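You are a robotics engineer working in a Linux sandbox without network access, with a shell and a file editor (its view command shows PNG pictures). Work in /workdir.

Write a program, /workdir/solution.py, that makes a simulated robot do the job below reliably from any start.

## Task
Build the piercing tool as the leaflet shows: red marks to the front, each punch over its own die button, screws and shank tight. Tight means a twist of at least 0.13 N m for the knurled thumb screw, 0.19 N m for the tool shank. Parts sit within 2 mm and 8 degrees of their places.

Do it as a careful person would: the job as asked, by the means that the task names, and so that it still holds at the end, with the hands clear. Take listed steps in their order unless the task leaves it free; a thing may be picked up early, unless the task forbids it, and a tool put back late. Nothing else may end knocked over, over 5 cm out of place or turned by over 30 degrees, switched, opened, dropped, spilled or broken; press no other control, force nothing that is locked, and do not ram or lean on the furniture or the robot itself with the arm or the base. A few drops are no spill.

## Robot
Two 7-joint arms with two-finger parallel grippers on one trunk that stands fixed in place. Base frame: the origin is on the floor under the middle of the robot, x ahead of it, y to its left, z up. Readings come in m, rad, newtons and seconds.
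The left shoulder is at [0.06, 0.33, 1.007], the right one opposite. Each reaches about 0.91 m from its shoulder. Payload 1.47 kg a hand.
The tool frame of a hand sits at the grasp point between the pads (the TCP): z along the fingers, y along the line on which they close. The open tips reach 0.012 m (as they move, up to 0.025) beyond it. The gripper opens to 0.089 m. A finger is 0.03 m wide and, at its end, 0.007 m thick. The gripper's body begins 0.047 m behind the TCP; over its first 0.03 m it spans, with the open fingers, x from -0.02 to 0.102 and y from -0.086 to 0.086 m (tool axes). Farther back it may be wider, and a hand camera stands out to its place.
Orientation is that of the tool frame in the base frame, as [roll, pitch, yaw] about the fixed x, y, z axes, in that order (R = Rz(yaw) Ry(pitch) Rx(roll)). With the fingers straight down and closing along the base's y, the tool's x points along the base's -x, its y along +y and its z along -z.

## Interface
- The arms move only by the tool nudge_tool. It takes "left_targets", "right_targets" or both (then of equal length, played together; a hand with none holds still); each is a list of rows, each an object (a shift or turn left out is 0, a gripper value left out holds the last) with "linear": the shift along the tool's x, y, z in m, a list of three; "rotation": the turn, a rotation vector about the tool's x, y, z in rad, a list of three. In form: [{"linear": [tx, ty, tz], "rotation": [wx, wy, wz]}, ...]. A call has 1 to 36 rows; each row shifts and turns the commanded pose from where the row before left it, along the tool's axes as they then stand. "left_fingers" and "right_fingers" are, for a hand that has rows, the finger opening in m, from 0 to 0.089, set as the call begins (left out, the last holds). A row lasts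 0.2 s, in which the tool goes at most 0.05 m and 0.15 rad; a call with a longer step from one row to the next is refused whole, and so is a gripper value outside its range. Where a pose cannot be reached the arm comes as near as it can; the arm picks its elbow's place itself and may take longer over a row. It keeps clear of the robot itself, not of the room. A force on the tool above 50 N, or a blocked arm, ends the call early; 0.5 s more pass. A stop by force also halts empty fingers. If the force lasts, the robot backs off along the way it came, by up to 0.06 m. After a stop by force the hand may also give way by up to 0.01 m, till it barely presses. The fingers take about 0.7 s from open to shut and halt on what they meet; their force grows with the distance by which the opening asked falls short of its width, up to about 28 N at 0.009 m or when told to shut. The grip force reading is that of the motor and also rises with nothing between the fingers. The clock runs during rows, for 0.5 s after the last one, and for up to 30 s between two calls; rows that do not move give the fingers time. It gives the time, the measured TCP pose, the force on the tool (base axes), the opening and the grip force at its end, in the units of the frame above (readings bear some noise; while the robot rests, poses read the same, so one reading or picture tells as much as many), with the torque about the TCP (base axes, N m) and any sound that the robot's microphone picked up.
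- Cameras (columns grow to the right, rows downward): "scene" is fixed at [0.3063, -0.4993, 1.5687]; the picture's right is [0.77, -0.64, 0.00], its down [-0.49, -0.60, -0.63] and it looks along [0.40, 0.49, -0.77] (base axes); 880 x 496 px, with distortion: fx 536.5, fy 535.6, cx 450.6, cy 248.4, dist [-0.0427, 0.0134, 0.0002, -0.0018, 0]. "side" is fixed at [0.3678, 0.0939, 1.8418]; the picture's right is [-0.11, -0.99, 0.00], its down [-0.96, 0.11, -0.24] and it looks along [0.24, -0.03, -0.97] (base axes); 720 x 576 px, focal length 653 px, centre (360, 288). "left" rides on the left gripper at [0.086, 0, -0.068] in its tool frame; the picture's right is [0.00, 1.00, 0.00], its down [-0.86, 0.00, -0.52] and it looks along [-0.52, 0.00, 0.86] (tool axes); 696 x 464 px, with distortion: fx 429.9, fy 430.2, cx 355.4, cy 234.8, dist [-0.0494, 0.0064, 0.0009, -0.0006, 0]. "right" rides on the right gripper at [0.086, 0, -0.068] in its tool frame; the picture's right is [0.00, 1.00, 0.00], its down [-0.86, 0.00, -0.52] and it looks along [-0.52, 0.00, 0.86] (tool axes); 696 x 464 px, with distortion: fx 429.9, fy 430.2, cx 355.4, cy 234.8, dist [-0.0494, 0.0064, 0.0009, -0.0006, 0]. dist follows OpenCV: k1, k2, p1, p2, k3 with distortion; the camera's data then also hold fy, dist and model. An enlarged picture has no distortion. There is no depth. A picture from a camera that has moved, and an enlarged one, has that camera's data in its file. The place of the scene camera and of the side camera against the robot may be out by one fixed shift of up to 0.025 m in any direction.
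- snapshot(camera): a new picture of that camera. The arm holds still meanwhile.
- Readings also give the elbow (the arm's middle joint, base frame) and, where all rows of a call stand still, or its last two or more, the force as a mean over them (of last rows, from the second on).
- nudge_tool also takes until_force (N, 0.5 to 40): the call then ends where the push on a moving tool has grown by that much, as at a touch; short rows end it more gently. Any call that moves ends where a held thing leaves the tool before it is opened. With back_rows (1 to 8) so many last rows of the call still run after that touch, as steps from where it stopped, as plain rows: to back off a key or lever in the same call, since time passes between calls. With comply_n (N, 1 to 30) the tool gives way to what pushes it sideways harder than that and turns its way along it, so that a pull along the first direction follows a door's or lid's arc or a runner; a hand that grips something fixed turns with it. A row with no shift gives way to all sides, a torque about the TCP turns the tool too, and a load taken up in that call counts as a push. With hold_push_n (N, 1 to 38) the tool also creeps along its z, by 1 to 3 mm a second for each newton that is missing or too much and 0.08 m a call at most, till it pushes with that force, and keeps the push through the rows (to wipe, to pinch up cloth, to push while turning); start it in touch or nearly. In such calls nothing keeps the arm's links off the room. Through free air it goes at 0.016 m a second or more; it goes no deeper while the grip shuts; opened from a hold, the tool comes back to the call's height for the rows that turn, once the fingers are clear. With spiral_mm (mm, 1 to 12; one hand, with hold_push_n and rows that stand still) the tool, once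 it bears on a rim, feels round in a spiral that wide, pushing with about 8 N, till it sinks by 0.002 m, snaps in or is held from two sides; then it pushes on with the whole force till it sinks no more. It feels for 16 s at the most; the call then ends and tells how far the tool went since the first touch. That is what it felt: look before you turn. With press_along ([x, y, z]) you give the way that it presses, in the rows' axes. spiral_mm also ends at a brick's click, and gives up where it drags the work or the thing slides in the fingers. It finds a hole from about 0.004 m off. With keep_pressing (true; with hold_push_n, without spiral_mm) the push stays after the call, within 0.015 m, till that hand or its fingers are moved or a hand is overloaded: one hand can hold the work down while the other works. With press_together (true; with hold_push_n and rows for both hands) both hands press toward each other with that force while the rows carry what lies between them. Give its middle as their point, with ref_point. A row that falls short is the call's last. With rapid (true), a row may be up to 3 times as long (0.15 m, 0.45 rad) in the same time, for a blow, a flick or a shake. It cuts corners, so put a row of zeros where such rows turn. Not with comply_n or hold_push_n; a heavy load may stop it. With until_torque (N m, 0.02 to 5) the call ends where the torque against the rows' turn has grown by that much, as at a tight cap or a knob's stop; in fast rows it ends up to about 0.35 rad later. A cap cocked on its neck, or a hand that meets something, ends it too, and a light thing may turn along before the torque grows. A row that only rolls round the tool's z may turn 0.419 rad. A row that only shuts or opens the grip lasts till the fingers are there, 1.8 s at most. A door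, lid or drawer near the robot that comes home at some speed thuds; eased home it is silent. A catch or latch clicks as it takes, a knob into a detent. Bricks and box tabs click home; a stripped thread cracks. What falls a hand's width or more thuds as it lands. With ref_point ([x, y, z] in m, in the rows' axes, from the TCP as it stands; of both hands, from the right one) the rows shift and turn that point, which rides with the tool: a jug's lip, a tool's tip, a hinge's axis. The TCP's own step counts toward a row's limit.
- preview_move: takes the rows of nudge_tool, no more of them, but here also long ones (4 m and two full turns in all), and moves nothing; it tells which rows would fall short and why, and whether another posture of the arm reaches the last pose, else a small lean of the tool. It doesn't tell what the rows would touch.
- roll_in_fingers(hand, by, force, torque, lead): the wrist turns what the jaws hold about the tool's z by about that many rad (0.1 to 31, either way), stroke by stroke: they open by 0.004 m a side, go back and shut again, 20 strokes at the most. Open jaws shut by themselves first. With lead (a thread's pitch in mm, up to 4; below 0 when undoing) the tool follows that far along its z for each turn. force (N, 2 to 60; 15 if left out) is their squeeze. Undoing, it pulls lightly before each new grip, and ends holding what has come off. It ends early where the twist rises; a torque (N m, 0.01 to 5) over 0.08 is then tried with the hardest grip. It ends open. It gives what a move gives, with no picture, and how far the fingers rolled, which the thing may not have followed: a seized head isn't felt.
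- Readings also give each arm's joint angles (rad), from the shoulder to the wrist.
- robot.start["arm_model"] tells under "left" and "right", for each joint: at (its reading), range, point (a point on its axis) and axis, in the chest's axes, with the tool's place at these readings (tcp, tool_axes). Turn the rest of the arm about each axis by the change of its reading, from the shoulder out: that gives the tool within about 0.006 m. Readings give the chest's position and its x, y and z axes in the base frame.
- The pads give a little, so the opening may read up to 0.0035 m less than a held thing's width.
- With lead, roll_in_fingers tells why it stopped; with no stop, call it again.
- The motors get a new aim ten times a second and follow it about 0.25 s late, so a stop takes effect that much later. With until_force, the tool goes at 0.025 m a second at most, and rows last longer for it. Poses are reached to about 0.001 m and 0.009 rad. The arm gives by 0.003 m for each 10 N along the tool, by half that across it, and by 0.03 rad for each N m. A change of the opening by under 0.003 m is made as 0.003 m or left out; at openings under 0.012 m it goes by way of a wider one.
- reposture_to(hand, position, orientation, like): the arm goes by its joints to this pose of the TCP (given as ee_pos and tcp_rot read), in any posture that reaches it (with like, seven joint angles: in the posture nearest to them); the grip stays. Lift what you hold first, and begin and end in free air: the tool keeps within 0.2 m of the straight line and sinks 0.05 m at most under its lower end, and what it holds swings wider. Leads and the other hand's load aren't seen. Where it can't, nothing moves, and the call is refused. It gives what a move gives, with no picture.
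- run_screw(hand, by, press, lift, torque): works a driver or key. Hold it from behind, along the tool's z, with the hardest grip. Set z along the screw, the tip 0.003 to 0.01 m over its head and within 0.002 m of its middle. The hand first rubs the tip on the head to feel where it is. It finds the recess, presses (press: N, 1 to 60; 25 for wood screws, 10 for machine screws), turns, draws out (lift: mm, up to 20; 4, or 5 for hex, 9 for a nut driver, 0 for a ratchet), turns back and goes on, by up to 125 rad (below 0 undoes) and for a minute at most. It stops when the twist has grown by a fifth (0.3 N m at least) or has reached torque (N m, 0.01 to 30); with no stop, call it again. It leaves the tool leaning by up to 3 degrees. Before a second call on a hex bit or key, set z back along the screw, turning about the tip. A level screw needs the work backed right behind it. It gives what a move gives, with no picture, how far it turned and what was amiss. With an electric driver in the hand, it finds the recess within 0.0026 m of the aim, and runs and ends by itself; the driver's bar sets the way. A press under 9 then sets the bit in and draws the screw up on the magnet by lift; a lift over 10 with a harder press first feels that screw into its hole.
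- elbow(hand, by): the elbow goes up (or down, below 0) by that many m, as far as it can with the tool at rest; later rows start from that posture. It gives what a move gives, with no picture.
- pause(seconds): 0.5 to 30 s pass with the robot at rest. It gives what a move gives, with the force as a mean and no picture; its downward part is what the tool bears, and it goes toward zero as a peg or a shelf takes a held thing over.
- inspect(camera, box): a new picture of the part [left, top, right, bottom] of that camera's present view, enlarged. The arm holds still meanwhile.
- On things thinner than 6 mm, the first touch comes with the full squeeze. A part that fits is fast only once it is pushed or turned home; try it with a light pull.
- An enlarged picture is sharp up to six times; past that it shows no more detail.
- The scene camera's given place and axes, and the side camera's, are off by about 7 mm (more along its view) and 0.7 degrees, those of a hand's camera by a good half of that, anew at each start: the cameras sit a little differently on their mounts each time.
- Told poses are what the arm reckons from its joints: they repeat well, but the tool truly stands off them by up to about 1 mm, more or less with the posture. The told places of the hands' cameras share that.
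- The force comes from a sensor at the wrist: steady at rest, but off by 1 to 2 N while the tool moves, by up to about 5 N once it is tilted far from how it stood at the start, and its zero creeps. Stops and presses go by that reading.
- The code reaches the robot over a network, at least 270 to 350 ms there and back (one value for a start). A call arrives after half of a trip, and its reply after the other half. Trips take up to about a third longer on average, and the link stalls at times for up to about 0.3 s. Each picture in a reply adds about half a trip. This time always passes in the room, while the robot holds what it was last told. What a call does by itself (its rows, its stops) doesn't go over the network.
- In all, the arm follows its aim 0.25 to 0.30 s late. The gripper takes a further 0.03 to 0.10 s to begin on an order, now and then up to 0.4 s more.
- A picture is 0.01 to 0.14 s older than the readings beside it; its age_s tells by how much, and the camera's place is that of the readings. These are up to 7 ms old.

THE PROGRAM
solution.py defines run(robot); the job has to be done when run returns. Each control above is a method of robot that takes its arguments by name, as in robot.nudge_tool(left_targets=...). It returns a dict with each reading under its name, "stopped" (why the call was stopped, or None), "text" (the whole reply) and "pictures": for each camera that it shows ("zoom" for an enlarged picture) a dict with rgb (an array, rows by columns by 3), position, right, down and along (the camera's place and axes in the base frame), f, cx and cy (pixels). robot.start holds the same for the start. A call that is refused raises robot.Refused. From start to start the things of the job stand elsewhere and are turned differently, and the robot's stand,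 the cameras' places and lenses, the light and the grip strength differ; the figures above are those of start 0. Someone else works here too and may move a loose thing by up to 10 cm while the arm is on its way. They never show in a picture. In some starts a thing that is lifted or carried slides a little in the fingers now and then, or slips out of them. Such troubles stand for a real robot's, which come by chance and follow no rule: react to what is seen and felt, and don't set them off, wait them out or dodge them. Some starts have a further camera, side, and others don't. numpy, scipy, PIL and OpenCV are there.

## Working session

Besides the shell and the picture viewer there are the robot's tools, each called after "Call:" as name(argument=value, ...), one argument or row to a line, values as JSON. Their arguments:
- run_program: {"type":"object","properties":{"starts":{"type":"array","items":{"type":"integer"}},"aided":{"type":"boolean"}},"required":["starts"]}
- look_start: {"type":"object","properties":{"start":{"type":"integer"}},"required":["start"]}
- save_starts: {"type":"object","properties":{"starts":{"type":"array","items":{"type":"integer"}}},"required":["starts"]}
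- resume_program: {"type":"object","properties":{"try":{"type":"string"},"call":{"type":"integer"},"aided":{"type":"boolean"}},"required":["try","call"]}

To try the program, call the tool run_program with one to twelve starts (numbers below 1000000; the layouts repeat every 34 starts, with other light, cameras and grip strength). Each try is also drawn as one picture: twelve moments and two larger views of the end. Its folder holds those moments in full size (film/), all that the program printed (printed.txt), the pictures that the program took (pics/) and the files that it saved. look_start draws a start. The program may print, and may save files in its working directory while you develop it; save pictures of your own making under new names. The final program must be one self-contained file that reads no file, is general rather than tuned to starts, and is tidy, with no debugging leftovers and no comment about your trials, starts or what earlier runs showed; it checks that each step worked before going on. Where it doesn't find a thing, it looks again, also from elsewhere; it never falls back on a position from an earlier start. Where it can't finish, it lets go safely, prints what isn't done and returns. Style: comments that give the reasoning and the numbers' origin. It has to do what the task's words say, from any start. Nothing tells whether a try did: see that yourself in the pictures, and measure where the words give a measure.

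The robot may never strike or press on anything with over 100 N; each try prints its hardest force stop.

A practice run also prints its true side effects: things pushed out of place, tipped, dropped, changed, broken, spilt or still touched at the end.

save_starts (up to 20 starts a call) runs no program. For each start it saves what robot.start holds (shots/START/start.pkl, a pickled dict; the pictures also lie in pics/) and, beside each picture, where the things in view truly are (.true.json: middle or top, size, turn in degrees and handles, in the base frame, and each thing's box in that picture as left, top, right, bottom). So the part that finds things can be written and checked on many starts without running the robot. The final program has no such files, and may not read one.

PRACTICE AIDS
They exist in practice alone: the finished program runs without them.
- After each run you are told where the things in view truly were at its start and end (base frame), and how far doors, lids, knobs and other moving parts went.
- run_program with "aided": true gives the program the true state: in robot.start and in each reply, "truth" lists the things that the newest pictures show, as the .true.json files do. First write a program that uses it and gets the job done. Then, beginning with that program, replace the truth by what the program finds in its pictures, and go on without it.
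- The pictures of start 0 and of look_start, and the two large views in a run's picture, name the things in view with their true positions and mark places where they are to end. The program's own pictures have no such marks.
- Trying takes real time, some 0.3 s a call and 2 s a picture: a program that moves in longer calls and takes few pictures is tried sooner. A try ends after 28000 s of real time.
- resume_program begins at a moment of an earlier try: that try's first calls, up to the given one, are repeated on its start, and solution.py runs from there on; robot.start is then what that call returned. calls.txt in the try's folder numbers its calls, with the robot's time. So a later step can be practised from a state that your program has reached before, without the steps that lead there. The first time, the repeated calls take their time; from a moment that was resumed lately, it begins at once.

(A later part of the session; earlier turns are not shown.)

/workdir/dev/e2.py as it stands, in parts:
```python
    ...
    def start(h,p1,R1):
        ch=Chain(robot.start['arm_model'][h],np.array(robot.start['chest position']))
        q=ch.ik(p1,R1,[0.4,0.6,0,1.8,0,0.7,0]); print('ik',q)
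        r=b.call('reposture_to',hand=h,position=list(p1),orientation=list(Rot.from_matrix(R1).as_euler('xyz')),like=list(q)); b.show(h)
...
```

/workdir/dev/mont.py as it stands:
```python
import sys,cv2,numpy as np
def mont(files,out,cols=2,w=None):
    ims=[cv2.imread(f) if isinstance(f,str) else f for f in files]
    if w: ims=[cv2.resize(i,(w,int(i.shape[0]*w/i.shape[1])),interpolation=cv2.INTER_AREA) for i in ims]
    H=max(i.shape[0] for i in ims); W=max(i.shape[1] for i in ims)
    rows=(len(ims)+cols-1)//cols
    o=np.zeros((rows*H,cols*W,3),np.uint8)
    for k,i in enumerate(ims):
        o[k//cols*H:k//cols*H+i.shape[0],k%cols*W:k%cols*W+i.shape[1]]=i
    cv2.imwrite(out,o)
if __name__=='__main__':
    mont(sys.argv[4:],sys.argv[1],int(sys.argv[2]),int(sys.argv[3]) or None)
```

```bash
cd /workdir; cat src/c_vision.py src/d_arm.py; cat dev/common.py; cat dev/e3.py
```

```text
# ---------------------------------------------------------------- vision

class View:
    """One picture with the camera that took it."""

    def __init__(self, picture, tool, mount, fingers=()):
        self.tool, self.mount, self.fingers = tool, mount, fingers
        self.focal = np.array([picture['f'], picture.get('fy', picture['f'])])
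        self.centre = np.array([picture['cx'], picture['cy']]) - 0.5
        self.lens = picture.get('dist', [0] * 5)
        self.rgb = picture['rgb'].astype(np.float32)
        # Edges are judged on a log scale, so that shade and exposure matter little;
        # the offset keeps the grain of dark areas down.
        self.tone = np.log(cv2.GaussianBlur(self.rgb, (0, 0), 0.8) + 25)

    @property
    def camera(self):
        return self.tool @ self.mount

    def project(self, points):
        local = carry(inverse(self.camera), points)
        x, y = np.moveaxis(local[..., :2] / np.maximum(local[..., 2:], 1e-3), -1, 0)
        k1, k2, p1, p2, k3 = self.lens
        r2 = np.minimum(x * x + y * y, 2)
        scale = 1 + r2 * (k1 + r2 * (k2 + r2 * k3))
        bent = np.stack([x * scale + 2 * p1 * x * y + p2 * (r2 + 2 * x * x),
                         y * scale + 2 * p2 * x * y + p1 * (r2 + 2 * y * y)], -1)
        return bent * self.focal + self.centre

    def sees(self, points, hidden_by=()):
        """Which points lie in the picture with nothing known in front of them."""
        pixels, eye = self.project(points), self.camera[:3, 3]
        seen = ((pixels > 3) & (pixels < np.array(self.rgb.shape[1::-1]) - 4)).all(-1)
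        for solid in self.fingers:
            seen &= ~solid.moved(self.tool).hides(eye, points, 0.5 * MM)
        for solid in hidden_by:
            seen &= ~solid.hides(eye, points, -0.2 * MM)
        return seen

    def colours(self, points):
        return sample(self.rgb, self.project(points)[None])[0]


def sample(image, pixels):
    pixels = pixels.astype(np.float32)
    return cv2.remap(image, pixels[..., 0], pixels[..., 1], cv2.INTER_LINEAR,
                     borderMode=cv2.BORDER_REPLICATE)


def measure_edges(view, shape, frame, blur, hidden_by=()):
    """Look to either side of each visible edge point for the picture's edge.

    Returns the points, the directions across the line of sight in which they were
    searched, the distances to the edges found (m), how plain these are (0 to 1) and
    the loops that the points belong to.
    """
    eye = view.camera[:3, 3]
    points, tangents, loops = shape.edges(carry(inverse(frame), eye))
    points, tangents = carry(frame, points), tangents @ frame[:3, :3].T
    seen = view.sees(points, [s.moved(frame) for s in shape.solids] + list(hidden_by))
    points, tangents = points[seen], tangents[seen]
    across = unit(np.cross(tangents, points - eye))
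    if not len(points):
        return points, across, np.zeros(0), np.zeros(0), loops[seen]
    pixel = np.median(np.linalg.norm(points - eye, axis=1)) / view.focal[0]
    blur = max(blur, pixel)
    step = max(0.7 * pixel, blur / 6)
    offsets = np.arange(-np.ceil(3 * blur / step), np.ceil(3 * blur / step) + 1) * step
    borders = np.r_[offsets - step / 2, offsets[-1] + step / 2]
    lines = points[:, None] + borders[:, None] * across[:, None]
    tones = sum(sample(view.tone, view.project(lines + along * tangents[:, None]))
                for along in np.array([-1, 0, 1]) * max(1.5 * pixel, 0.3 * MM)) / 3
    # Change of tone over about the width of a sharp edge.
    change = np.linalg.norm(np.diff(tones, axis=1), axis=2) * max(1, 2.5 * pixel / step)
    # Peaks count, and a faint edge nearly as much as a strong one beside it.
    crest = (change / (ndimage.maximum_filter1d(change, 5, axis=1) + 1e-9)) ** 4
    plain = crest * change ** 2 / (change ** 2 + 0.15 ** 2)
    votes = plain * np.exp(-0.5 * (offsets / blur) ** 2)
    found = (votes ** 2 @ offsets) / ((votes ** 2).sum(1) + 1e-12)
    return points, across, found, votes.max(1), loops[seen]


def fit(views, shape, frame, blurs, doubt=(0.03,) * 3 + (0.5,) * 3, hidden_by=(), mount=None):
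    """Move a shape till its edges lie on those of the pictures.

    blurs: the widths of the search (mm), round by round. doubt: how far off the first
    guess may be along and about its own axes, or the matrix that weighs such a change.
    With mount, the place of the hand camera on the tool is fitted too, in place.
    Returns the pose and the share of the edges that were found.
    """
    guess, size = frame, 6 if mount is None else 12
    prior = np.zeros((size, size))
    prior[:6, :6] = np.diag(np.power(doubt, -2.0)) if np.ndim(doubt) == 1 else doubt
    if mount is not None:
        prior[6:, 6:] = np.diag(np.repeat([6 * MM, 1 * DEG], 3) ** -2.0)
    state, support = np.zeros(size), 0
    for blur in np.asarray(blurs) * MM:
        rows, found, plain = [], [], []
        for view in views:
            points, across, offset, weight, _ = measure_edges(view, shape, frame, blur, hidden_by)
            row = [across @ frame[:3, :3], np.cross(points - frame[:3, 3], across) @ frame[:3, :3]]
            if mount is not None:
                camera = view.camera
                row += [-across @ camera[:3, :3],
                        -np.cross(points - camera[:3, 3], across) @ camera[:3, :3]]
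            rows.append(np.hstack(row))
            found.append(offset)
            plain.append(weight)
        rows, found, plain = np.vstack(rows), np.concatenate(found), np.concatenate(plain)
        if len(found) < 12:
            return guess, 0.0
        change = np.zeros(size)
        for _ in range(4):
            miss = found - rows @ change
            # Neighbouring points share their errors, so each counts as if it were 2 blurs off.
            weight = plain / (1 + (miss / (0.5 * blur)) ** 2) / (2 * blur) ** 2
            change = np.linalg.solve((rows.T * weight) @ rows + prior,
                                     (rows.T * weight) @ found - prior @ state)
        state += change
        frame = frame @ pose(change[:3], turn(change[3:6]))
        if mount is not None:
            mount[:] = mount @ pose(change[6:9], turn(change[9:]))
        support = plain.mean()
    return frame, support


def likeness(view, shape, frame, hidden_by=(), blur=0.6 * MM):
    """How well the picture bears out a shape at a pose, from 0 to 1.

    Every loop counts alike, since the plates differ only in some of their holes, and
    a marked plate must show red at its mark.
    """
    points, _, _, plain, loops = measure_edges(view, shape, frame, blur, hidden_by)
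    if len(points) < 0.3 * (~shape.under).sum():
        return 0.0
    numbers, counts = np.unique(loops, return_counts=True)
    score = np.average([plain[loops == number].mean() for number in numbers], weights=np.minimum(counts, 16))
    if shape.mark is not None:
        mark = carry(frame, shape.mark + np.outer([-3, 0, 3], EX) * MM)
        if view.sees(mark, hidden_by).all() and np.median(redness(view.colours(mark))) < 0.3:
            score *= 0.6
    return score


def redness(rgb):
    """Near 1 on the red marks; brass and brown board have more green than blue and stay near 0."""
    red, green, blue = np.moveaxis(np.log(rgb + 10), -1, 0)
    return np.clip((red - green - 1.2 * np.abs(green - blue) - 0.2) / 0.3, 0, 1)


class Plan:
    """A picture redrawn as a map of the level plane at some height."""
    CELL = 2 * MM

    def __init__(self, view, height, reach=0.45):
        eye, along = view.camera[:3, 3], view.camera[:3, 2]
        middle = eye + along * (height - eye[2]) / along[2]
        self.corner, self.height = middle[:2] - reach, height
        steps = (np.arange(int(2 * reach / self.CELL) * 2) - 0.5) * self.CELL / 2
        x, y = np.meshgrid(self.corner[0] + steps, self.corner[1] + steps)
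        points = np.stack([x, y, 0 * x + height], -1)
        pixels = view.project(points)
        # Edges are taken at twice the map's grain, with their direction as a doubled angle.
        tone = sample(view.tone, pixels)
        slope = cv2.Sobel(tone, -1, 1, 0) / 4 + 1j * cv2.Sobel(tone, -1, 0, 1) / 4
        edge = (slope ** 2).sum(2)
        edge = edge / (np.abs(edge) + 0.15 ** 2)
        self.points = (points[::2, ::2] + points[1::2, 1::2]) / 2
        self.seen = view.sees(self.points.reshape(-1, 3)).reshape(self.points.shape[:2])
        self.rgb = sample(view.rgb, view.project(self.points))
        edge = cv2.resize(np.dstack([edge.real, edge.imag]).astype(np.float32), None, fx=0.5, fy=0.5,
                          interpolation=cv2.INTER_AREA)
        red = cv2.dilate(redness(self.rgb), np.ones((3, 3)))
        self.layers = cv2.GaussianBlur(np.dstack([edge, red]) * self.seen[..., None], (0, 0), 0.7)

    def matches(self, shape, yaws, count=5):
        """The likeliest level poses of a shape whose main outline lies in this plane."""
        points, tangents = shape.points[~shape.under], shape.tangents[~shape.under]
        half = int(np.linalg.norm(points[:, :2], axis=1).max() / self.CELL) + 2
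        rows, columns = np.where(self.seen)
        layers = self.layers[rows.min():rows.max(), columns.min():columns.max()]
        layers = cv2.copyMakeBorder(layers, half, half, half, half, cv2.BORDER_CONSTANT)
        found = []
        for yaw in yaws:
            spin = np.exp(1j * yaw)
            cells = points[:, :2] @ [1, 1j] * spin / self.CELL + half * (1 + 1j)
            edge = -(tangents[:, :2] @ [1, 1j] * spin) ** 2 / len(points)
            pattern = np.zeros((2 * half + 1, 2 * half + 1, 3), np.float32)
            np.add.at(pattern, (np.rint(cells.imag).astype(int), np.rint(cells.real).astype(int)),
                      np.stack([edge.real, edge.imag, 0 * edge.real], 1))
            if shape.mark is not None:
                cell = shape.mark[:2] @ [1, 1j] * spin / self.CELL + half * (1 + 1j)
                pattern[round(cell.imag), round(cell.real), 2] = 0.15
            scores = cv2.matchTemplate(layers, pattern, cv2.TM_CCORR)
            for _ in range(3):
                _, score, _, cell = cv2.minMaxLoc(scores)
                cv2.circle(scores, cell, 8, -1, -1)
                found.append((score, self.points[rows.min() + cell[1], columns.min() + cell[0]], yaw))
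        best = []
        for _, place, yaw in sorted(found, key=lambda match: -match[0]):
            frame = pose(place - points[0, 2] * EZ, turn(yaw * EZ))
            if all(np.any(np.greater(apart(frame, other), (10 * MM, 20 * DEG))) for other in best):
                best.append(frame)
            if len(best) == count:
                break
        return best


# ---------------------------------------------------------------- the arms
# From robot.start["arm_model"]: stretched, the wrist is 0.649 m from the shoulder;
# it sits 0.247 m behind the TCP and 0.076 m beside the tool's axis.
STRETCH, WRIST_BACK, WRIST_ASIDE = 0.649, 0.2468, 0.076
OPEN = 0.089


def tip_reach(gap):
    """How far the fingertips are beyond the TCP: they swing on links of 55 mm."""
    return (np.sqrt(55 ** 2 - (gap / MM / 2 - 9) ** 2) - 30) * MM


def finger_solids(gap):
    """The fingers and their links in the tool's frame, as the other hand's camera shows them."""
    inner, tip = gap / MM / 2, tip_reach(gap) / MM
    elbow = 59 + 0.38 * (gap / MM - 18) - inner
    pieces = [(16, (0, 7), (-42, 0)), (10, (7, 14), (-42, -4)), (9, (14, 20), (-45, -22)),
              (15, (2, 18), (-65, -37)), (8, (14, 32), (-68, -42)), (8, (30, elbow), (-90, -56))]
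    return [box((-x, x), side * np.add(y, inner), np.add(z, tip)) for x, y, z in pieces for side in (-1, 1)]


# The gripper's body, its plug, the camera and the wrist.
HAND_BODY = [box((-23, 31), (-53, 53), (-75, -44)), box((-38, 38), (-53, 53), (-150, -75)),
             box((-50, -30), (-15, 15), (-118, -81)), box((68, 103), (-15, 15), (-110, -48)),
             post(100, (-290, -150))]


def split_spin(axes):
    """Tool axes as a turn about the vertical and the lean that is left over."""
    way = np.cross(-EZ, axes[:, 2])
    lean = unit(way) * np.arctan2(np.linalg.norm(way), -axes[2, 2])
    spin = yaw_of(turn(-lean) @ axes)
    return spin, turn(-spin * EZ) @ lean


class Arm:
    """One arm with its gripper and hand camera."""

    def __init__(self, robot, name):
        self.robot, self.name = robot, name
        start = robot.start
        self.shoulder = np.add(start['arm_model'][name]['point'][0], start['chest position'])
        self.side = np.sign(self.shoulder[1])
        self.read(start)
        self.aim = self.tool
        picture = start['pictures'][name]
        self.size = np.array(picture['rgb'].shape[1::-1])
        self.told_mount = inverse(self.tool) @ self.told_camera(picture)
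        self.mount = self.told_mount.copy()
        self.wide_view = View(picture, self.tool, self.mount)

    def read(self, reply):
        def value(key):
            return np.array(reply[f'{self.name}_{key}'])
        self.tool = pose(value('ee_pos'), Rotation.from_euler('xyz', value('tcp_rot')).as_matrix())
        self.force, self.torque = value('wrist_force'), value('ft_torque')
        self.gap, self.joints = float(value('finger_gap')), value('joint angles')
        self.stopped = reply['stopped']

    # ---- looking

    @staticmethod
    def told_camera(picture):
        axes = np.stack([picture['right'], picture['down'], picture['along']], 1)
        return pose(picture['position'], Rotation.from_matrix(axes).as_matrix())

    def look(self, points=None, margin=8 * MM):
        """A picture, enlarged to these points if any are given."""
        frame = None
        if points is not None:
            self.wide_view.tool = self.tool
            pixels = self.wide_view.project(points)
            near = np.linalg.norm(points - self.wide_view.camera[:3, 3], axis=1).min()
            half = np.ptp(pixels, axis=0) / 2 + margin / near * self.wide_view.focal
            share = max((2 * half / self.size).max(), 1 / 6)
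            if share < 0.9:
                half = share * self.size / 2
                middle = np.clip((pixels.min(0) + pixels.max(0)) / 2, half, self.size - half)
                frame = [int(v) for v in np.r_[middle - half, middle + half]]
        if frame:
            picture = self.robot.inspect(camera=self.name, box=frame)['pictures']['zoom']
        else:
            picture = self.robot.snapshot(camera=self.name)['pictures'][self.name]
        tool = self.told_camera(picture) @ inverse(self.told_mount)
        return View(picture, tool, self.mount, finger_solids(self.gap))

    def viewpoint(self, target, distance, swing=0.0, lean=31 * DEG):
        """The tool pose that aims the camera at target; with a lean of 31 degrees it looks straight down."""
        axes = leaning(self.bearing(target) + swing, lean)
        return pose(target - axes @ (self.mount[:3, 3] + distance * self.mount[:3, 2]), axes)

    # ---- reach

    def bearing(self, place):
        way = np.asarray(place) - self.shoulder
        return np.arctan2(way[..., 1], way[..., 0])

    def spare_reach(self, tools):
        """How much farther the wrist could go than these tool poses need."""
        way = tools[..., :3, 3] - WRIST_BACK * tools[..., :3, 2] - self.shoulder
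        along = (way * tools[..., :3, 2]).sum(-1)
        across = np.sqrt((way * way).sum(-1) - along ** 2)
        return STRETCH - np.hypot(along, across - WRIST_ASIDE)

    def twist(self, tools):
        """About what the last joint reads at these poses; it ends at 175 degrees."""
        z = tools[..., :3, 2]
        way = tools[..., :3, 3] - WRIST_BACK * z - self.shoulder
        return np.arctan2(-(way * tools[..., :3, 1]).sum(-1), (way * tools[..., :3, 0]).sum(-1))

    # ---- moving

    def path(self, start, goal, step=40 * MM, swing=0.13):
        """Poses on the way to goal. The tool turns the way that keeps off the last joint's end."""
        (spin0, lean0), (spin1, lean1) = split_spin(start[:3, :3]), split_spin(goal[:3, :3])
        bearing0, bearing1 = self.bearing(start[:3, 3]), self.bearing(goal[:3, 3])
        spin = wrap(spin1 - bearing1) - wrap(spin0 - bearing0) + bearing1 - bearing0
        way = goal[:3, 3] - start[:3, 3]
        rows = max(np.linalg.norm(way) / step, np.hypot(spin, np.linalg.norm(lean1 - lean0)) / swing)
        # A gentle start and end keep what is held from sliding.
        speeds = np.ones(max(1, int(np.ceil(rows))))
        if rows > 1.5:
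            speeds = np.r_[0.35, 0.7, speeds[2:], 0.7, 0.35]
        share = np.cumsum(speeds)[:, None] / speeds.sum()
        axes = turn((spin0 + share * spin) * EZ) @ turn(lean0 + share * (lean1 - lean0)) @ leaning(0., 0.)
        return list(pose(start[:3, 3] + share * way, axes))

    def follow(self, poses, fingers=None, **options):
        """Run through these poses. Returns why the move ended early, if it did."""
        if fingers is not None:
            options[self.name + '_fingers'] = float(np.clip(fingers, 0, OPEN))
        for first in range(0, len(poses), 36):
            rows = []
            for goal in poses[first:first + 36]:
                step = inverse(self.aim) @ goal
                rows.append({'linear': step[:3, 3].tolist(),
                             'rotation': turn_vector(step[:3, :3]).tolist()})
                self.aim = goal
            self.read(self.robot.nudge_tool(**{self.name + '_targets': rows}, **options))
            if self.stopped:
                self.aim = self.tool
                break
        return self.stopped

    def move(self, goal, step=40 * MM, **options):
        return self.follow(self.path(self.aim, goal, step), **options)

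    def set_fingers(self, gap):
        return self.follow([self.aim], fingers=gap)

    def straighten(self, goal):
        """Go to goal by the joints, into the plain posture with the elbow up."""
        bearing = -self.side * self.bearing(goal[:3, 3])
        self.read(self.robot.reposture_to(
            hand=self.name, position=goal[:3, 3].tolist(),
            orientation=Rotation.from_matrix(goal[:3, :3]).as_euler('xyz').tolist(),
            like=[float(bearing), 0.3, 0, 1.8, 0, 0.7, 0]))
        self.aim = goal
import sys,glob,pickle,json,os,time
src=''.join(open(f).read() for f in sorted(glob.glob('/workdir/src/[a-z]_*.py')))
exec(compile(src,'solution_src','exec'))
sys.path.insert(0,'/workdir/dev')
from mont import mont
np.set_printoptions(precision=3,suppress=True,linewidth=160)
def campose(p):
    u,_,vt=np.linalg.svd(np.stack([p['right'],p['down'],p['along']],1)); return pose(p['position'],u@vt)
def draw(view,items,scale=1):
    im=view.rgb[...,::-1].astype(np.uint8).copy()
    if scale!=1: im=cv2.resize(im,None,fx=scale,fy=scale,interpolation=cv2.INTER_CUBIC)
    for it in items:
        shape,frame=it[:2]; hid=it[2] if len(it)>2 else ()
        pts,ac,f,w,_=measure_edges(view,shape,frame,0.4*MM,hid)
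        if len(pts)==0: continue
        for p,ww in zip(view.project(pts),w):
            q=((p+0.5)*scale-0.5)*16
            cv2.circle(im,(int(q[0]),int(q[1])),14,(0,int(255*min(1,ww*2)),int(255*max(0,1-ww*2))),-1,cv2.LINE_AA,4)
    return im
def loadpics(run):
    out=[]
    for f in sorted(glob.glob(run+'/pics/*.png')):
        p=json.load(open(f[:-4]+'.json')); p['rgb']=cv2.imread(f)[...,::-1].copy(); p['file']=os.path.basename(f); out.append(p)
    return out
def asview(d):
    v=View.__new__(View); v.__dict__.update(d); return v
def rectify(v,frame,xr,yr,ppm=4,grid=10,gamma=1):
    xs=np.arange(xr[0],xr[1],1/ppm); ys=np.arange(yr[1],yr[0],-1/ppm)
    X,Y=np.meshgrid(xs,ys); P=carry(frame,np.stack([X,Y,0*X],-1)*MM)
    im=(255*(sample(v.rgb,v.project(P))/255)**gamma)[...,::-1].astype(np.uint8).copy(); o=im.copy()
    for x in range(int(np.ceil(xr[0]/grid))*grid,int(xr[1]),grid):
        u=int((x-xr[0])*ppm); cv2.line(o,(u,0),(u,9999),(0,255,255) if x else (0,0,255),1)
    for y in range(int(np.ceil(yr[0]/grid))*grid,int(yr[1]),grid):
        u=int((yr[1]-y)*ppm); cv2.line(o,(0,u),(9999,u),(0,255,255) if y else (0,0,255),1)
    im=cv2.addWeighted(im,0.78,o,0.22,0)
    for x in range(int(np.ceil(xr[0]/grid/2))*grid*2,int(xr[1]),2*grid): cv2.putText(im,str(x),(int((x-xr[0])*ppm),12),0,0.4,(0,0,255),1)
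    for y in range(int(np.ceil(yr[0]/grid/2))*grid*2,int(yr[1]),2*grid): cv2.putText(im,str(y),(0,int((yr[1]-y)*ppm)),0,0.4,(0,0,255),1)
    return im

def run(robot):
    import pickle
    L,R=Arm(robot,'left'),Arm(robot,'right')
    L.straighten(pose([0.62,0.2,0.98],leaning(-15*DEG,25*DEG))); print(L.joints)
    R.straighten(pose([0.62,-0.3,1.05],leaning(0.,25*DEG))); print(R.joints)
    pl=np.array([0.72,0.0,0.93]); R0=leaning(-40*DEG,80*DEG)
    L.move(pose(pl,R0)); print(L.joints,L.stopped)
    t=pl-R0[:,2]*0.055
    R.move(shifted(R.viewpoint(t,0.36,15*DEG),[0,-0.1,0.03]));R.move(R.viewpoint(t,0.36,15*DEG)); print(R.joints,R.stopped)
    out=[]
    for roll,g in [(0,0.089),(0,0.056),(0,0.018),(45,0.018),(90,0.018),(90,0.089)]:
        a=L.aim; n=6; b=pose(pl,R0@turn(EZ*roll*DEG)); w=turn_vector(a[:3,:3].T@b[:3,:3])
        L.follow([a@pose(axes=turn(w*(i+1)/n)) for i in range(n)],fingers=g); print(L.joints,L.stopped,L.gap)
        v=R.look(t+0.1*np.array([[1,0,0],[0,1,0],[-1,0,0],[0,-1,0.]]),0.0); out.append((dict(vars(v)),L.tool,L.gap))
        if roll==0: v=L.look(); out.append((dict(vars(v)),L.tool,L.gap))
    pickle.dump(out,open('log.pkl','wb'))
```

View /workdir/start0/pics/000_scene.png

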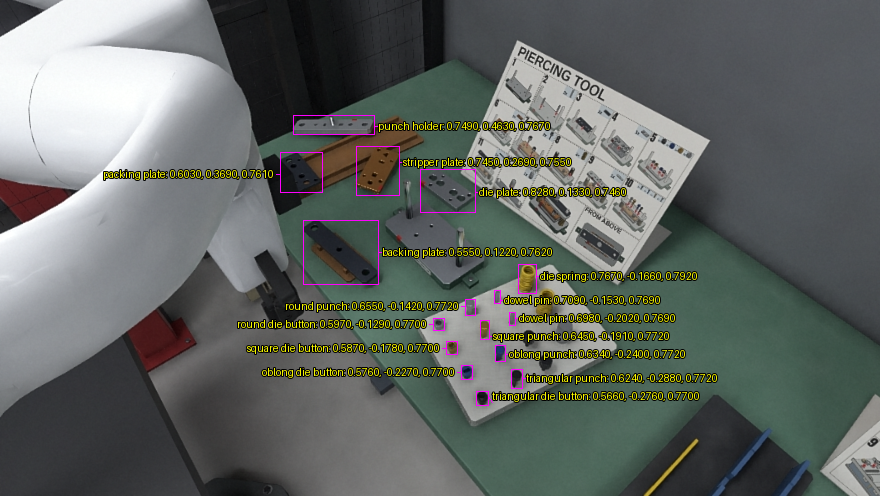

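```bash
cd /workdir; ls v | head -80; ls shots/0 shots/0/pics; cat shots/0/pics/*scene.true.json | head -c 5000; ls runs/006_start0/pics | head -40
```

```text
a.png
b.png
c.png
top0.png
top1.png
top2.png
shots/0:
pics
start.pkl

shots/0/pics:
000_left.json
000_left.png
000_left.true.json
000_right.json
000_right.png
000_right.true.json
000_scene.json
000_scene.png
000_scene.true.json
000_side.json
000_side.png
000_side.true.json
{"time_s": 0.0, "things": [{"name": "packing plate", "centre": [0.603, 0.369, 0.761], "size": [0.116, 0.056, 0.006], "yaw": -93.0, "tilt": 0, "foot_top_z": [0.758, 0.764], "box": [280, 152, 322, 192]}, {"name": "die plate", "centre": [0.828, 0.133, 0.746], "size": [0.116, 0.056, 0.013], "yaw": -85.0, "tilt": 0, "foot_top_z": [0.74, 0.753], "box": [420, 169, 475, 212]}, {"name": "stripper plate", "centre": [0.745, 0.269, 0.755], "size": [0.116, 0.056, 0.012], "yaw": 31.0, "tilt": 10, "foot_top_z": [0.74, 0.771], "box": [356, 146, 399, 195]}, {"name": "punch holder", "centre": [0.749, 0.463, 0.767], "size": [0.19, 0.046, 0.034], "yaw": 134.0, "tilt": 8, "foot_top_z": [0.738, 0.796], "box": [293, 115, 374, 134]}, {"name": "backing plate", "centre": [0.555, 0.122, 0.762], "size": [0.19, 0.036, 0.008], "yaw": -84.0, "tilt": 0, "foot_top_z": [0.758, 0.766], "box": [303, 220, 378, 284]}, {"name": "round die button", "centre": [0.597, -0.129, 0.77], "size": [0.018, 0.016, 0.013], "yaw": -102.0, "tilt": 0, "foot_top_z": [0.764, 0.777], "box": [433, 318, 444, 330]}, {"name": "round punch", "centre": [0.655, -0.142, 0.772], "size": [0.016, 0.016, 0.052], "yaw": -102.0, "tilt": 0, "foot_top_z": [0.746, 0.798], "box": [465, 299, 475, 315]}, {"name": "square die button", "centre": [0.587, -0.178, 0.77], "size": [0.018, 0.016, 0.013], "yaw": -102.0, "tilt": 0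, "foot_top_z": [0.764, 0.777], "box": [446, 341, 457, 354]}, {"name": "square punch", "centre": [0.645, -0.191, 0.772], "size": [0.016, 0.016, 0.052], "yaw": -102.0, "tilt": 0, "foot_top_z": [0.746, 0.798], "box": [480, 320, 489, 339]}, {"name": "oblong die button", "centre": [0.576, -0.227, 0.77], "size": [0.018, 0.016, 0.013], "yaw": -102.0, "tilt": 0, "foot_top_z": [0.764, 0.777], "box": [461, 365, 472, 379]}, {"name": "oblong punch", "centre": [0.634, -0.24, 0.772], "size": [0.016, 0.016, 0.052], "yaw": -102.0, "tilt": 0, "foot_top_z": [0.746, 0.798], "box": [495, 345, 505, 361]}, {"name": "triangular die button", "centre": [0.566, -0.276, 0.77], "size": [0.018, 0.016, 0.013], "yaw": -102.0, "tilt": 0, "foot_top_z": [0.764, 0.777], "box": [476, 391, 488, 405]}, {"name": "triangular punch", "centre": [0.624, -0.288, 0.772], "size": [0.016, 0.016, 0.052], "yaw": -102.0, "tilt": 0, "foot_top_z": [0.746, 0.798], "box": [511, 369, 522, 388]}, {"name": "dowel pin", "centre": [0.709, -0.153, 0.769], "size": [0.008, 0.008, 0.047], "yaw": -102.0, "tilt": 0, "foot_top_z": [0.746, 0.793], "box": [494, 290, 500, 303]}, {"name": "die spring", "centre": [0.767, -0.166, 0.792], "size": [0.026, 0.026, 0.056], "yaw": -102.0, "tilt": 0, "foot_top_z": [0.764, 0.82], "box": [518, 264, 536, 293]}, {"name": "dowel pin", "centre": [0.698, -0.202, 0.769], "size": [0.008, 0.008, 0.047], "yaw": -102.0, "tilt": 0, "foot_top_z": [0.746, 0.793], "box": [509, 312, 515, 325]}]}000_left.json
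000_left.png
000_right.json
000_right.png
000_scene.json
000_scene.png
000_side.json
000_side.png
004_left.json
004_left.png
006_left.json
006_left.png
008_left.json
008_left.png
011_left.json
011_left.png
013_left.json
013_left.png
016_left.json
016_left.png
018_left.json
018_left.png
021_left.json
021_left.png
023_left.json
023_left.png
026_left.json
026_left.png
028_left.json
028_left.png
031_left.json
031_left.png
033_left.json
033_left.png
```

```bash
cd /workdir; python3 - <<'E'
import cv2,numpy as np
fs=['runs/006_start0/pics/%s_left.png'%n for n in ['004','006','008','011','013','016','018','021','023','026','028','031','033']]
ims=[cv2.resize(cv2.imread(f),(464,309)) for f in fs]
while len(ims)%4: ims.append(ims[0]*0)
cv2.imwrite('v/a.png',np.vstack([np.hstack(ims[i:i+4]) for i in range(0,len(ims),4)]))
E
```

```text
(no output)
```

View /workdir/v/a.png

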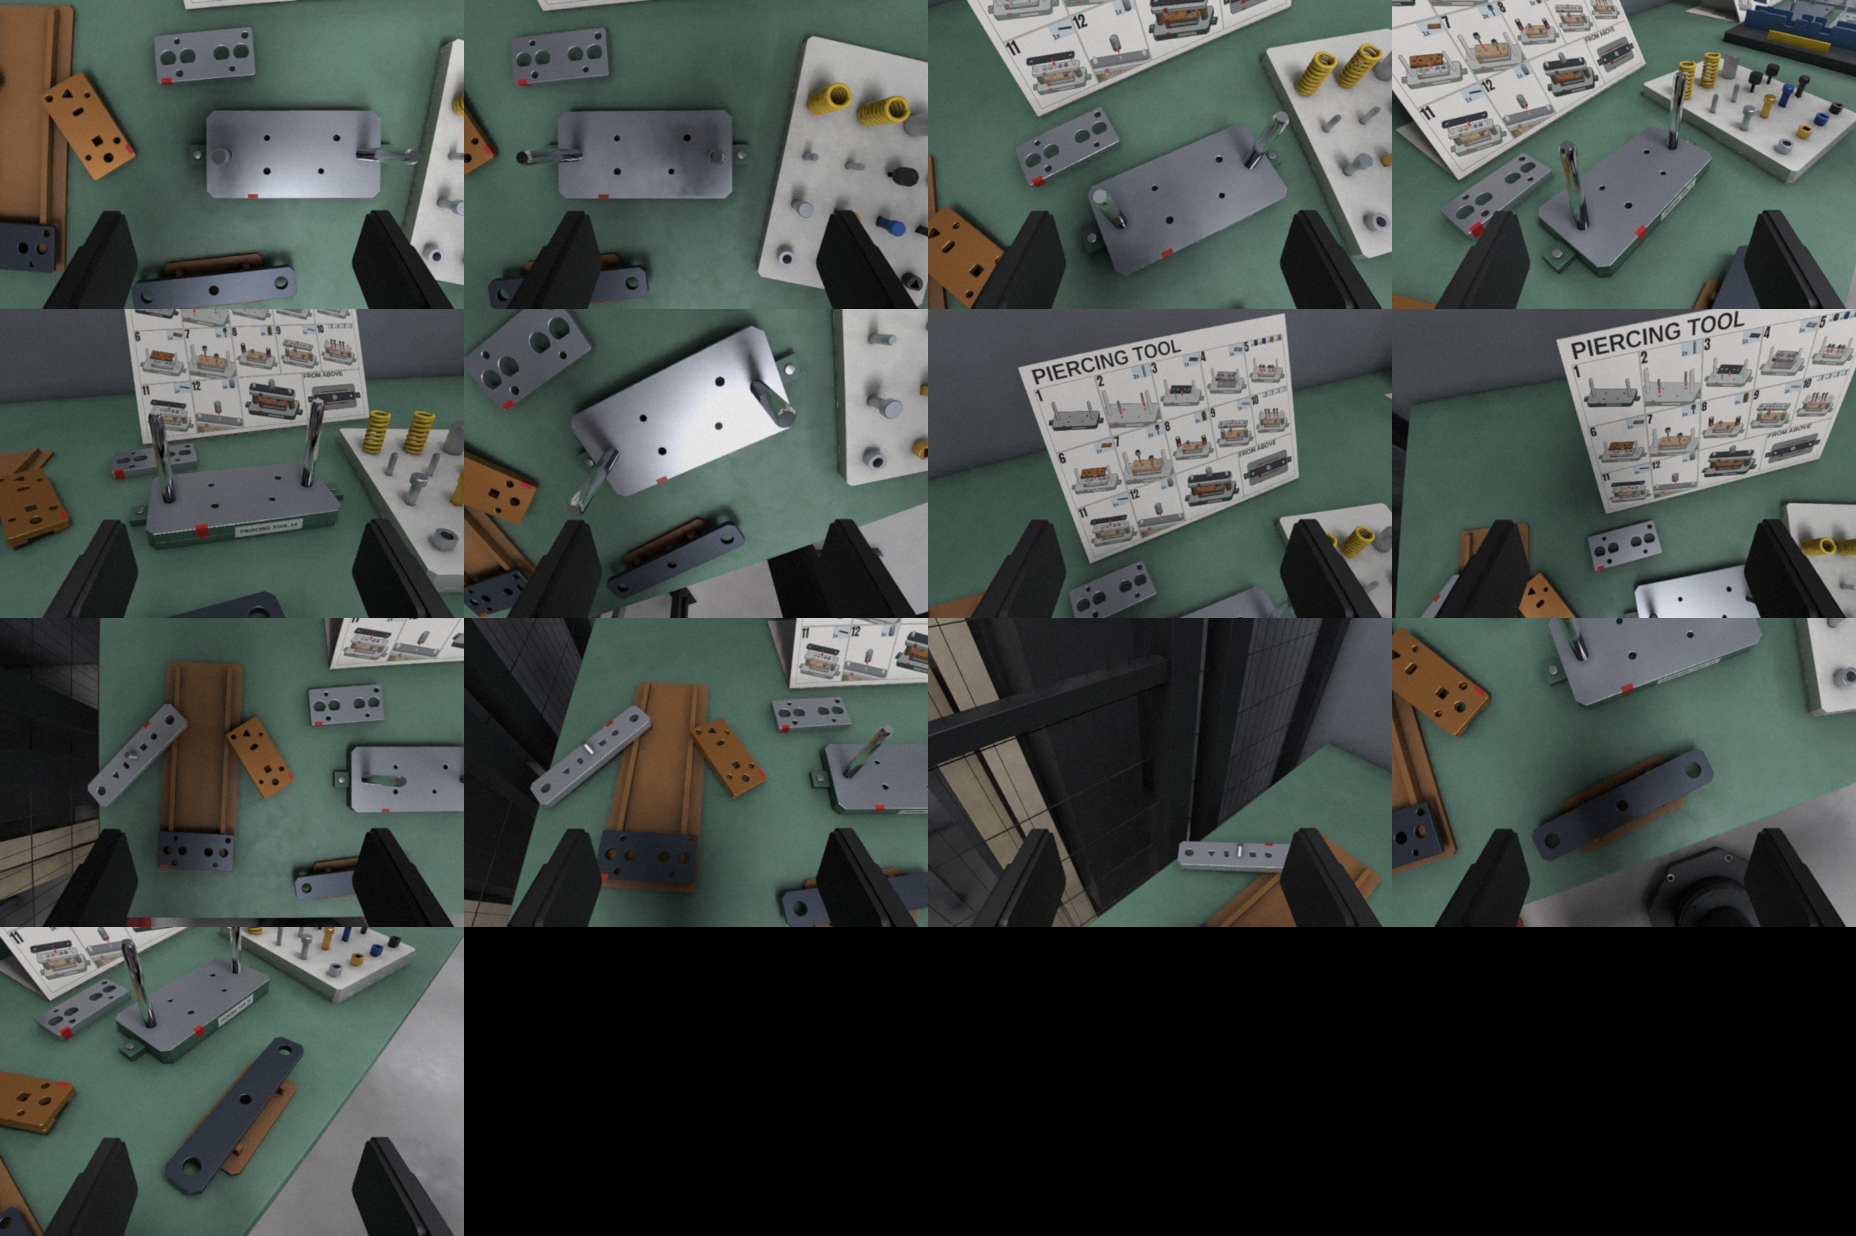

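View /workdir/v/top0.png

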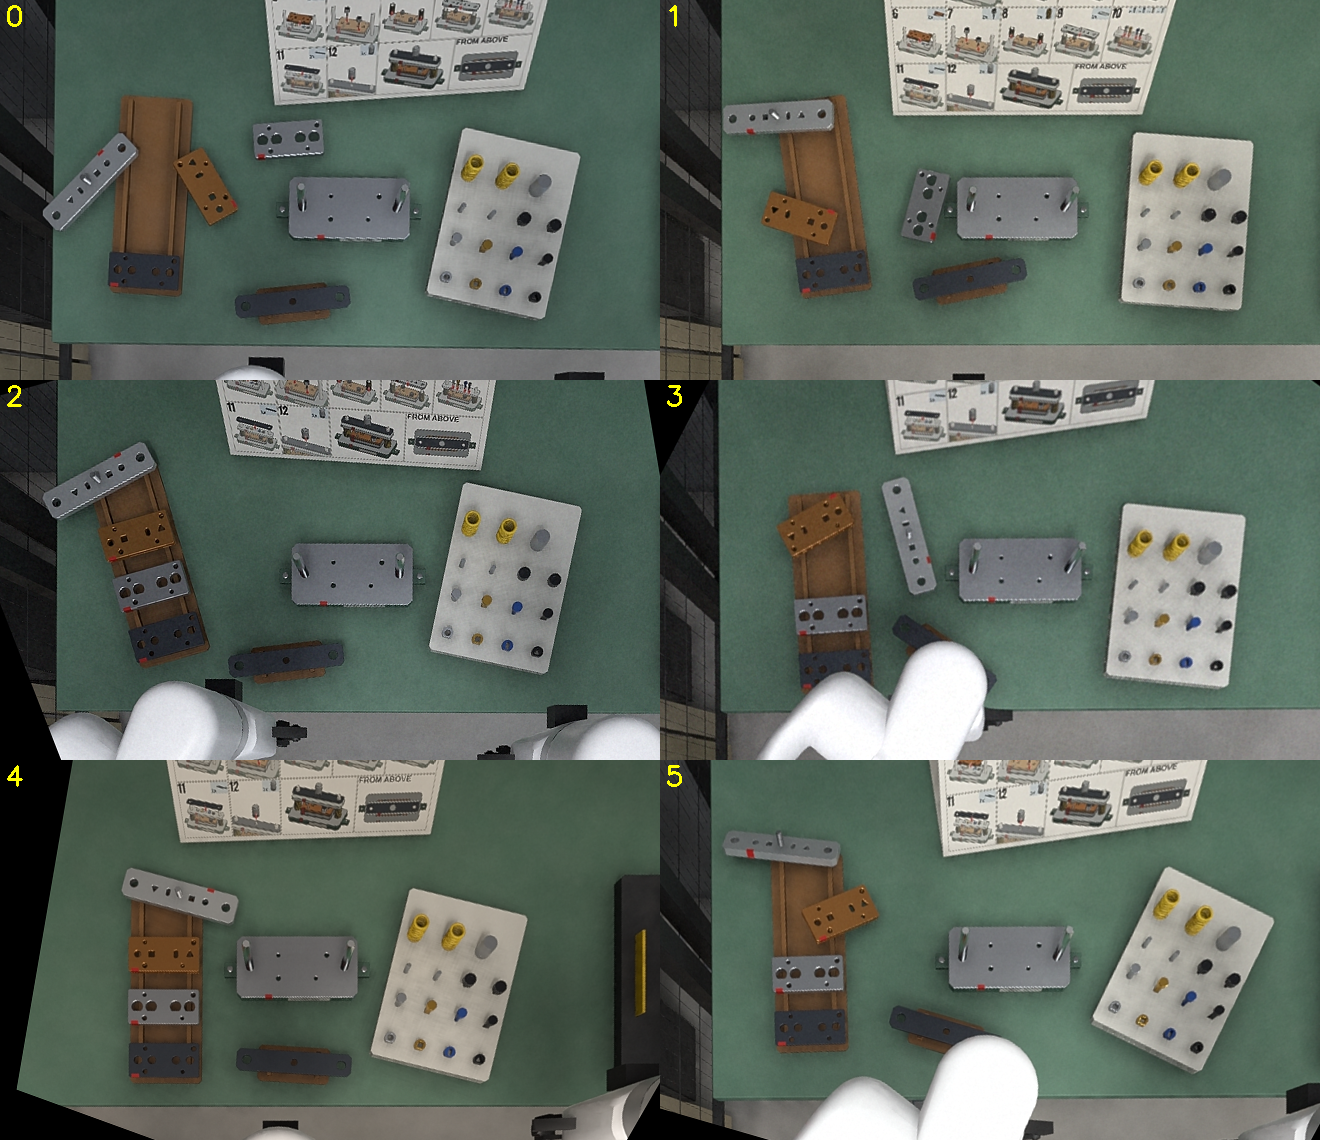

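```bash
cd /workdir; cat dev/e2.py | head -40; cat runs/006_start0/calls.txt | head -8; cat dev/mont.py; python3 - <<'E'
import pickle
s=pickle.load(open('/workdir/shots/0/start.pkl','rb'))
print([k for k in s]); print({k:(v if k!='rgb' else v.shape) for k,v in s['pictures']['left'].items()})
print(s['arm_model']['left']['range'])
for i in range(17):
    s=pickle.load(open(f'/workdir/shots/{i}/start.pkl','rb')); print(i,s['left_ee_pos'],s['right_ee_pos'],s['left_tcp_rot'],s['chest position'],list(s['pictures']))
E
```

```text
def run(robot):
    b=Bot(robot)
    T={t['name']:t for t in robot.start['truth']}
    def start(h,p1,R1):
        ch=Chain(robot.start['arm_model'][h],np.array(robot.start['chest position']))
        q=ch.ik(p1,R1,[0.4,0.6,0,1.8,0,0.7,0]); print('ik',q)
        r=b.call('reposture_to',hand=h,position=list(p1),orientation=list(Rot.from_matrix(R1).as_euler('xyz')),like=list(q)); b.show(h)
    h='left'
    base=[0.715,0.03,0.76]
    start(h,*viewpose(base,-25,30,0.3))
    for az,lean,dist in [(0,30,0.24),(-25,10,0.26),(-70,30,0.26),(-25,55,0.26),(30,30,0.26),(-25,30,0.35)]:
        b.go(h,*viewpose(base,az,lean,dist)); b.snap(h,zoombox(dist/0.16),'base')
    for name in ['packing plate','die plate','stripper plate','punch holder','backing plate']:
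        c=np.array(T[name]['centre']); L=T[name]['size'][0]
        az0=(T[name]['yaw']+180)%180-90
        for az,lean,dist in [(az0,31,0.25),(az0-20,55,0.25),(az0-40,15,0.25)]:
            b.go(h,*viewpose(c,az,lean,dist)); b.snap(h,zoombox(0.4/(L+0.035)),name)
    # small moves
    b.go(h,*viewpose([0.715,0.03,0.76],-25,30,0.25))
    rng=np.random.default_rng(0)
    p0,R0=b.pose(h); cmd=np.zeros(3)
    for size in (0.0004,0.0015,0.004,0.01):
        for i in range(7):
            v=rng.normal(size=3); v*=size/np.linalg.norm(v); cmd+=v
            b.call('nudge_tool',left_targets=[{'linear':list(v)}])
            p,R=b.pose(h); print(size,np.round(v*1e3,1),'err',np.round((R0.T@(p-p0)-cmd)*1e3,1),np.round(logR(R0.T@R)*1e3,0))
    b.go(h,*viewpose([0.6,0.3,0.76],0,30,0.35))
    h='right'
    c=np.array(T['round die button']['centre']); yaw=T['round die button']['yaw']*D
    ex=np.array([np.cos(yaw),np.sin(yaw),0]); ey=np.array([-np.sin(yaw),np.cos(yaw),0])
    start(h,*viewpose(c+ex*0.075+ey*0.09,0,30,0.35)); b.snap(h,None,'tray')
    for j in range(4):
        for i in (0,1):
            t=c+ex*(0.025+0.1*i)+ey*0.059*j+[0,0,0.005*j]
            for az,lean in [(yaw/D+90,31),(yaw/D+110,65)]:
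                b.go(h,*viewpose(t,az,lean,0.24)); b.snap(h,zoombox(3.5),'tray%d%d'%(j,i))
    b.save()
1 3.7 s reposture_to
2 5.3 s nudge_tool
3 5.6 s snapshot
4 7.4 s nudge_tool
5 7.7 s snapshot
6 9.7 s nudge_tool
7 9.9 s snapshot
8 11.9 s nudge_tool
import sys,cv2,numpy as np
def mont(files,out,cols=2,w=None):
    ims=[cv2.imread(f) if isinstance(f,str) else f for f in files]
    if w: ims=[cv2.resize(i,(w,int(i.shape[0]*w/i.shape[1])),interpolation=cv2.INTER_AREA) for i in ims]
    H=max(i.shape[0] for i in ims); W=max(i.shape[1] for i in ims)
    rows=(len(ims)+cols-1)//cols
    o=np.zeros((rows*H,cols*W,3),np.uint8)
    for k,i in enumerate(ims):
        o[k//cols*H:k//cols*H+i.shape[0],k%cols*W:k%cols*W+i.shape[1]]=i
    cv2.imwrite(out,o)
if __name__=='__main__':
    mont(sys.argv[4:],sys.argv[1],int(sys.argv[2]),int(sys.argv[3]) or None)
['stopped', 'text', 'time', 'left_ee_pos', 'left_tcp_rot', 'left_wrist_force', 'left_ft_torque', 'left_finger_gap', 'left_finger_force', 'left_joint angles', 'left_elbow', 'right_ee_pos', 'right_tcp_rot', 'right_wrist_force', 'right_ft_torque', 'right_finger_gap', 'right_finger_force', 'right_joint angles', 'right_elbow', 'chest position', 'chest axes', 'pictures', 'arm_model']
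{'position': array([0.2825, 0.1313, 1.1928]), 'right': array([-5.e-04,  1.e+00, -9.e-04]), 'down': array([0.855 , 0.0009, 0.5186]), 'along': array([ 5.186e-01, -6.000e-04, -8.550e-01]), 'f': 429.9, 'cx': 355.4, 'cy': 234.8, 'fy': 430.2, 'dist': array([-0.0494,  0.0064,  0.0009, -0.0006,  0.    ]), 'model': 'radial', 'age_s': 0.038, 'rgb': (464, 696, 3)}
[[-3.05433, 3.05433], [-2.02458, 2.05949], [-3.05433, 3.05433], [-0.05236, 3.15905], [-3.05433, 3.05433], [-1.65806, 3.10669], [-3.05433, 3.05433]]
0 [0.3693, 0.1308, 1.1253] [0.358, -0.1584, 1.1392] [-3.14, 0.002, -3.14] [0.0, -0.0, 1.007] ['scene', 'right', 'left', 'side']
1 [0.3704, 0.1277, 1.0945] [0.3393, -0.1961, 1.1271] [-3.14, 0.0, 3.142] [0.0001, 0.0001, 1.0071] ['scene', 'right', 'left', 'side']
2 [0.4394, 0.1451, 1.0441] [0.4098, -0.2146, 1.0946] [3.142, 0.0, 3.142] [-0.0, 0.0001, 1.0071] ['scene', 'right', 'left', 'side']
3 [0.4282, 0.176, 1.0346] [0.3398, -0.6166, 1.103] [-3.141, 0.0, 3.142] [-0.0001, 0.0, 1.0069] ['scene', 'right', 'left', 'side']
4 [0.36, 0.1545, 1.1078] [0.4193, -0.1954, 1.0599] [-3.142, 0.0, -3.14] [0.0002, 0.0002, 1.0071] ['scene', 'right', 'left', 'side']
5 [0.3705, 0.1249, 1.1119] [0.3432, -0.1876, 1.1408] [-3.141, 0.0, -3.141] [0.0, 0.0002, 1.007] ['scene', 'right', 'left', 'side']
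6 [0.3787, 0.0985, 1.0899] [0.3769, -0.2683, 1.1062] [-3.141, 0.0, 3.141] [-0.0001, 0.0, 1.0069] ['scene', 'right', 'left', 'side']
7 [0.3802, 0.0941, 1.0675] [0.3197, -0.6349, 1.0462] [-3.141, 0.0, -3.142] [-0.0, 0.0001, 1.007] ['scene', 'right', 'left', 'side']
8 [0.3593, 0.1554, 1.093] [0.4404, -0.6789, 1.0109] [-3.141, 0.0, 3.141] [-0.0002, -0.0, 1.0073] ['scene', 'right', 'left', 'side']
9 [0.3663, 0.1386, 1.1356] [0.3765, -0.2692, 1.1216] [-3.138, -0.002, 3.142] [-0.0001, 0.0, 1.0069] ['scene', 'right', 'left', 'side']
10 [0.3603, 0.153, 1.1326] [0.3442, -0.612, 1.1262] [3.142, 0.0, 3.14] [0.0, 0.0001, 1.0071] ['scene', 'right', 'left', 'side']
11 [0.3699, 0.1282, 1.1358] [0.3186, -0.636, 1.1239] [3.14, 0.0, -3.141] [0.0, -0.0001, 1.007] ['scene', 'right', 'left', 'side']
12 [0.4282, 0.1768, 1.0582] [0.3509, -0.1737, 1.1401] [3.136, 0.002, -3.142] [-0.0, -0.0001, 1.0071] ['scene', 'right', 'left', 'side']
13 [0.4596, 0.1966, 1.0555] [0.3668, -0.1384, 1.1235] [-3.141, 0.0, -3.141] [0.0001, -0.0001, 1.007] ['scene', 'right', 'left', 'side']
14 [0.3698, 0.1286, 1.1245] [0.3303, -0.6255, 1.0708] [3.142, -0.002, -3.142] [-0.0001, 0.0, 1.0069] ['scene', 'right', 'left', 'side']
15 [0.3755, 0.1113, 1.1331] [0.3705, -0.2778, 1.1376] [3.142, 0.0, 3.141] [-0.0, 0.0, 1.0069] ['scene', 'right', 'left', 'side']
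16 [0.4454, 0.1259, 1.0491] [0.3457, -0.1855, 1.1042] [3.142, 0.0, 3.142] [0.0, -0.0, 1.007] ['scene', 'right', 'left', 'side']
```

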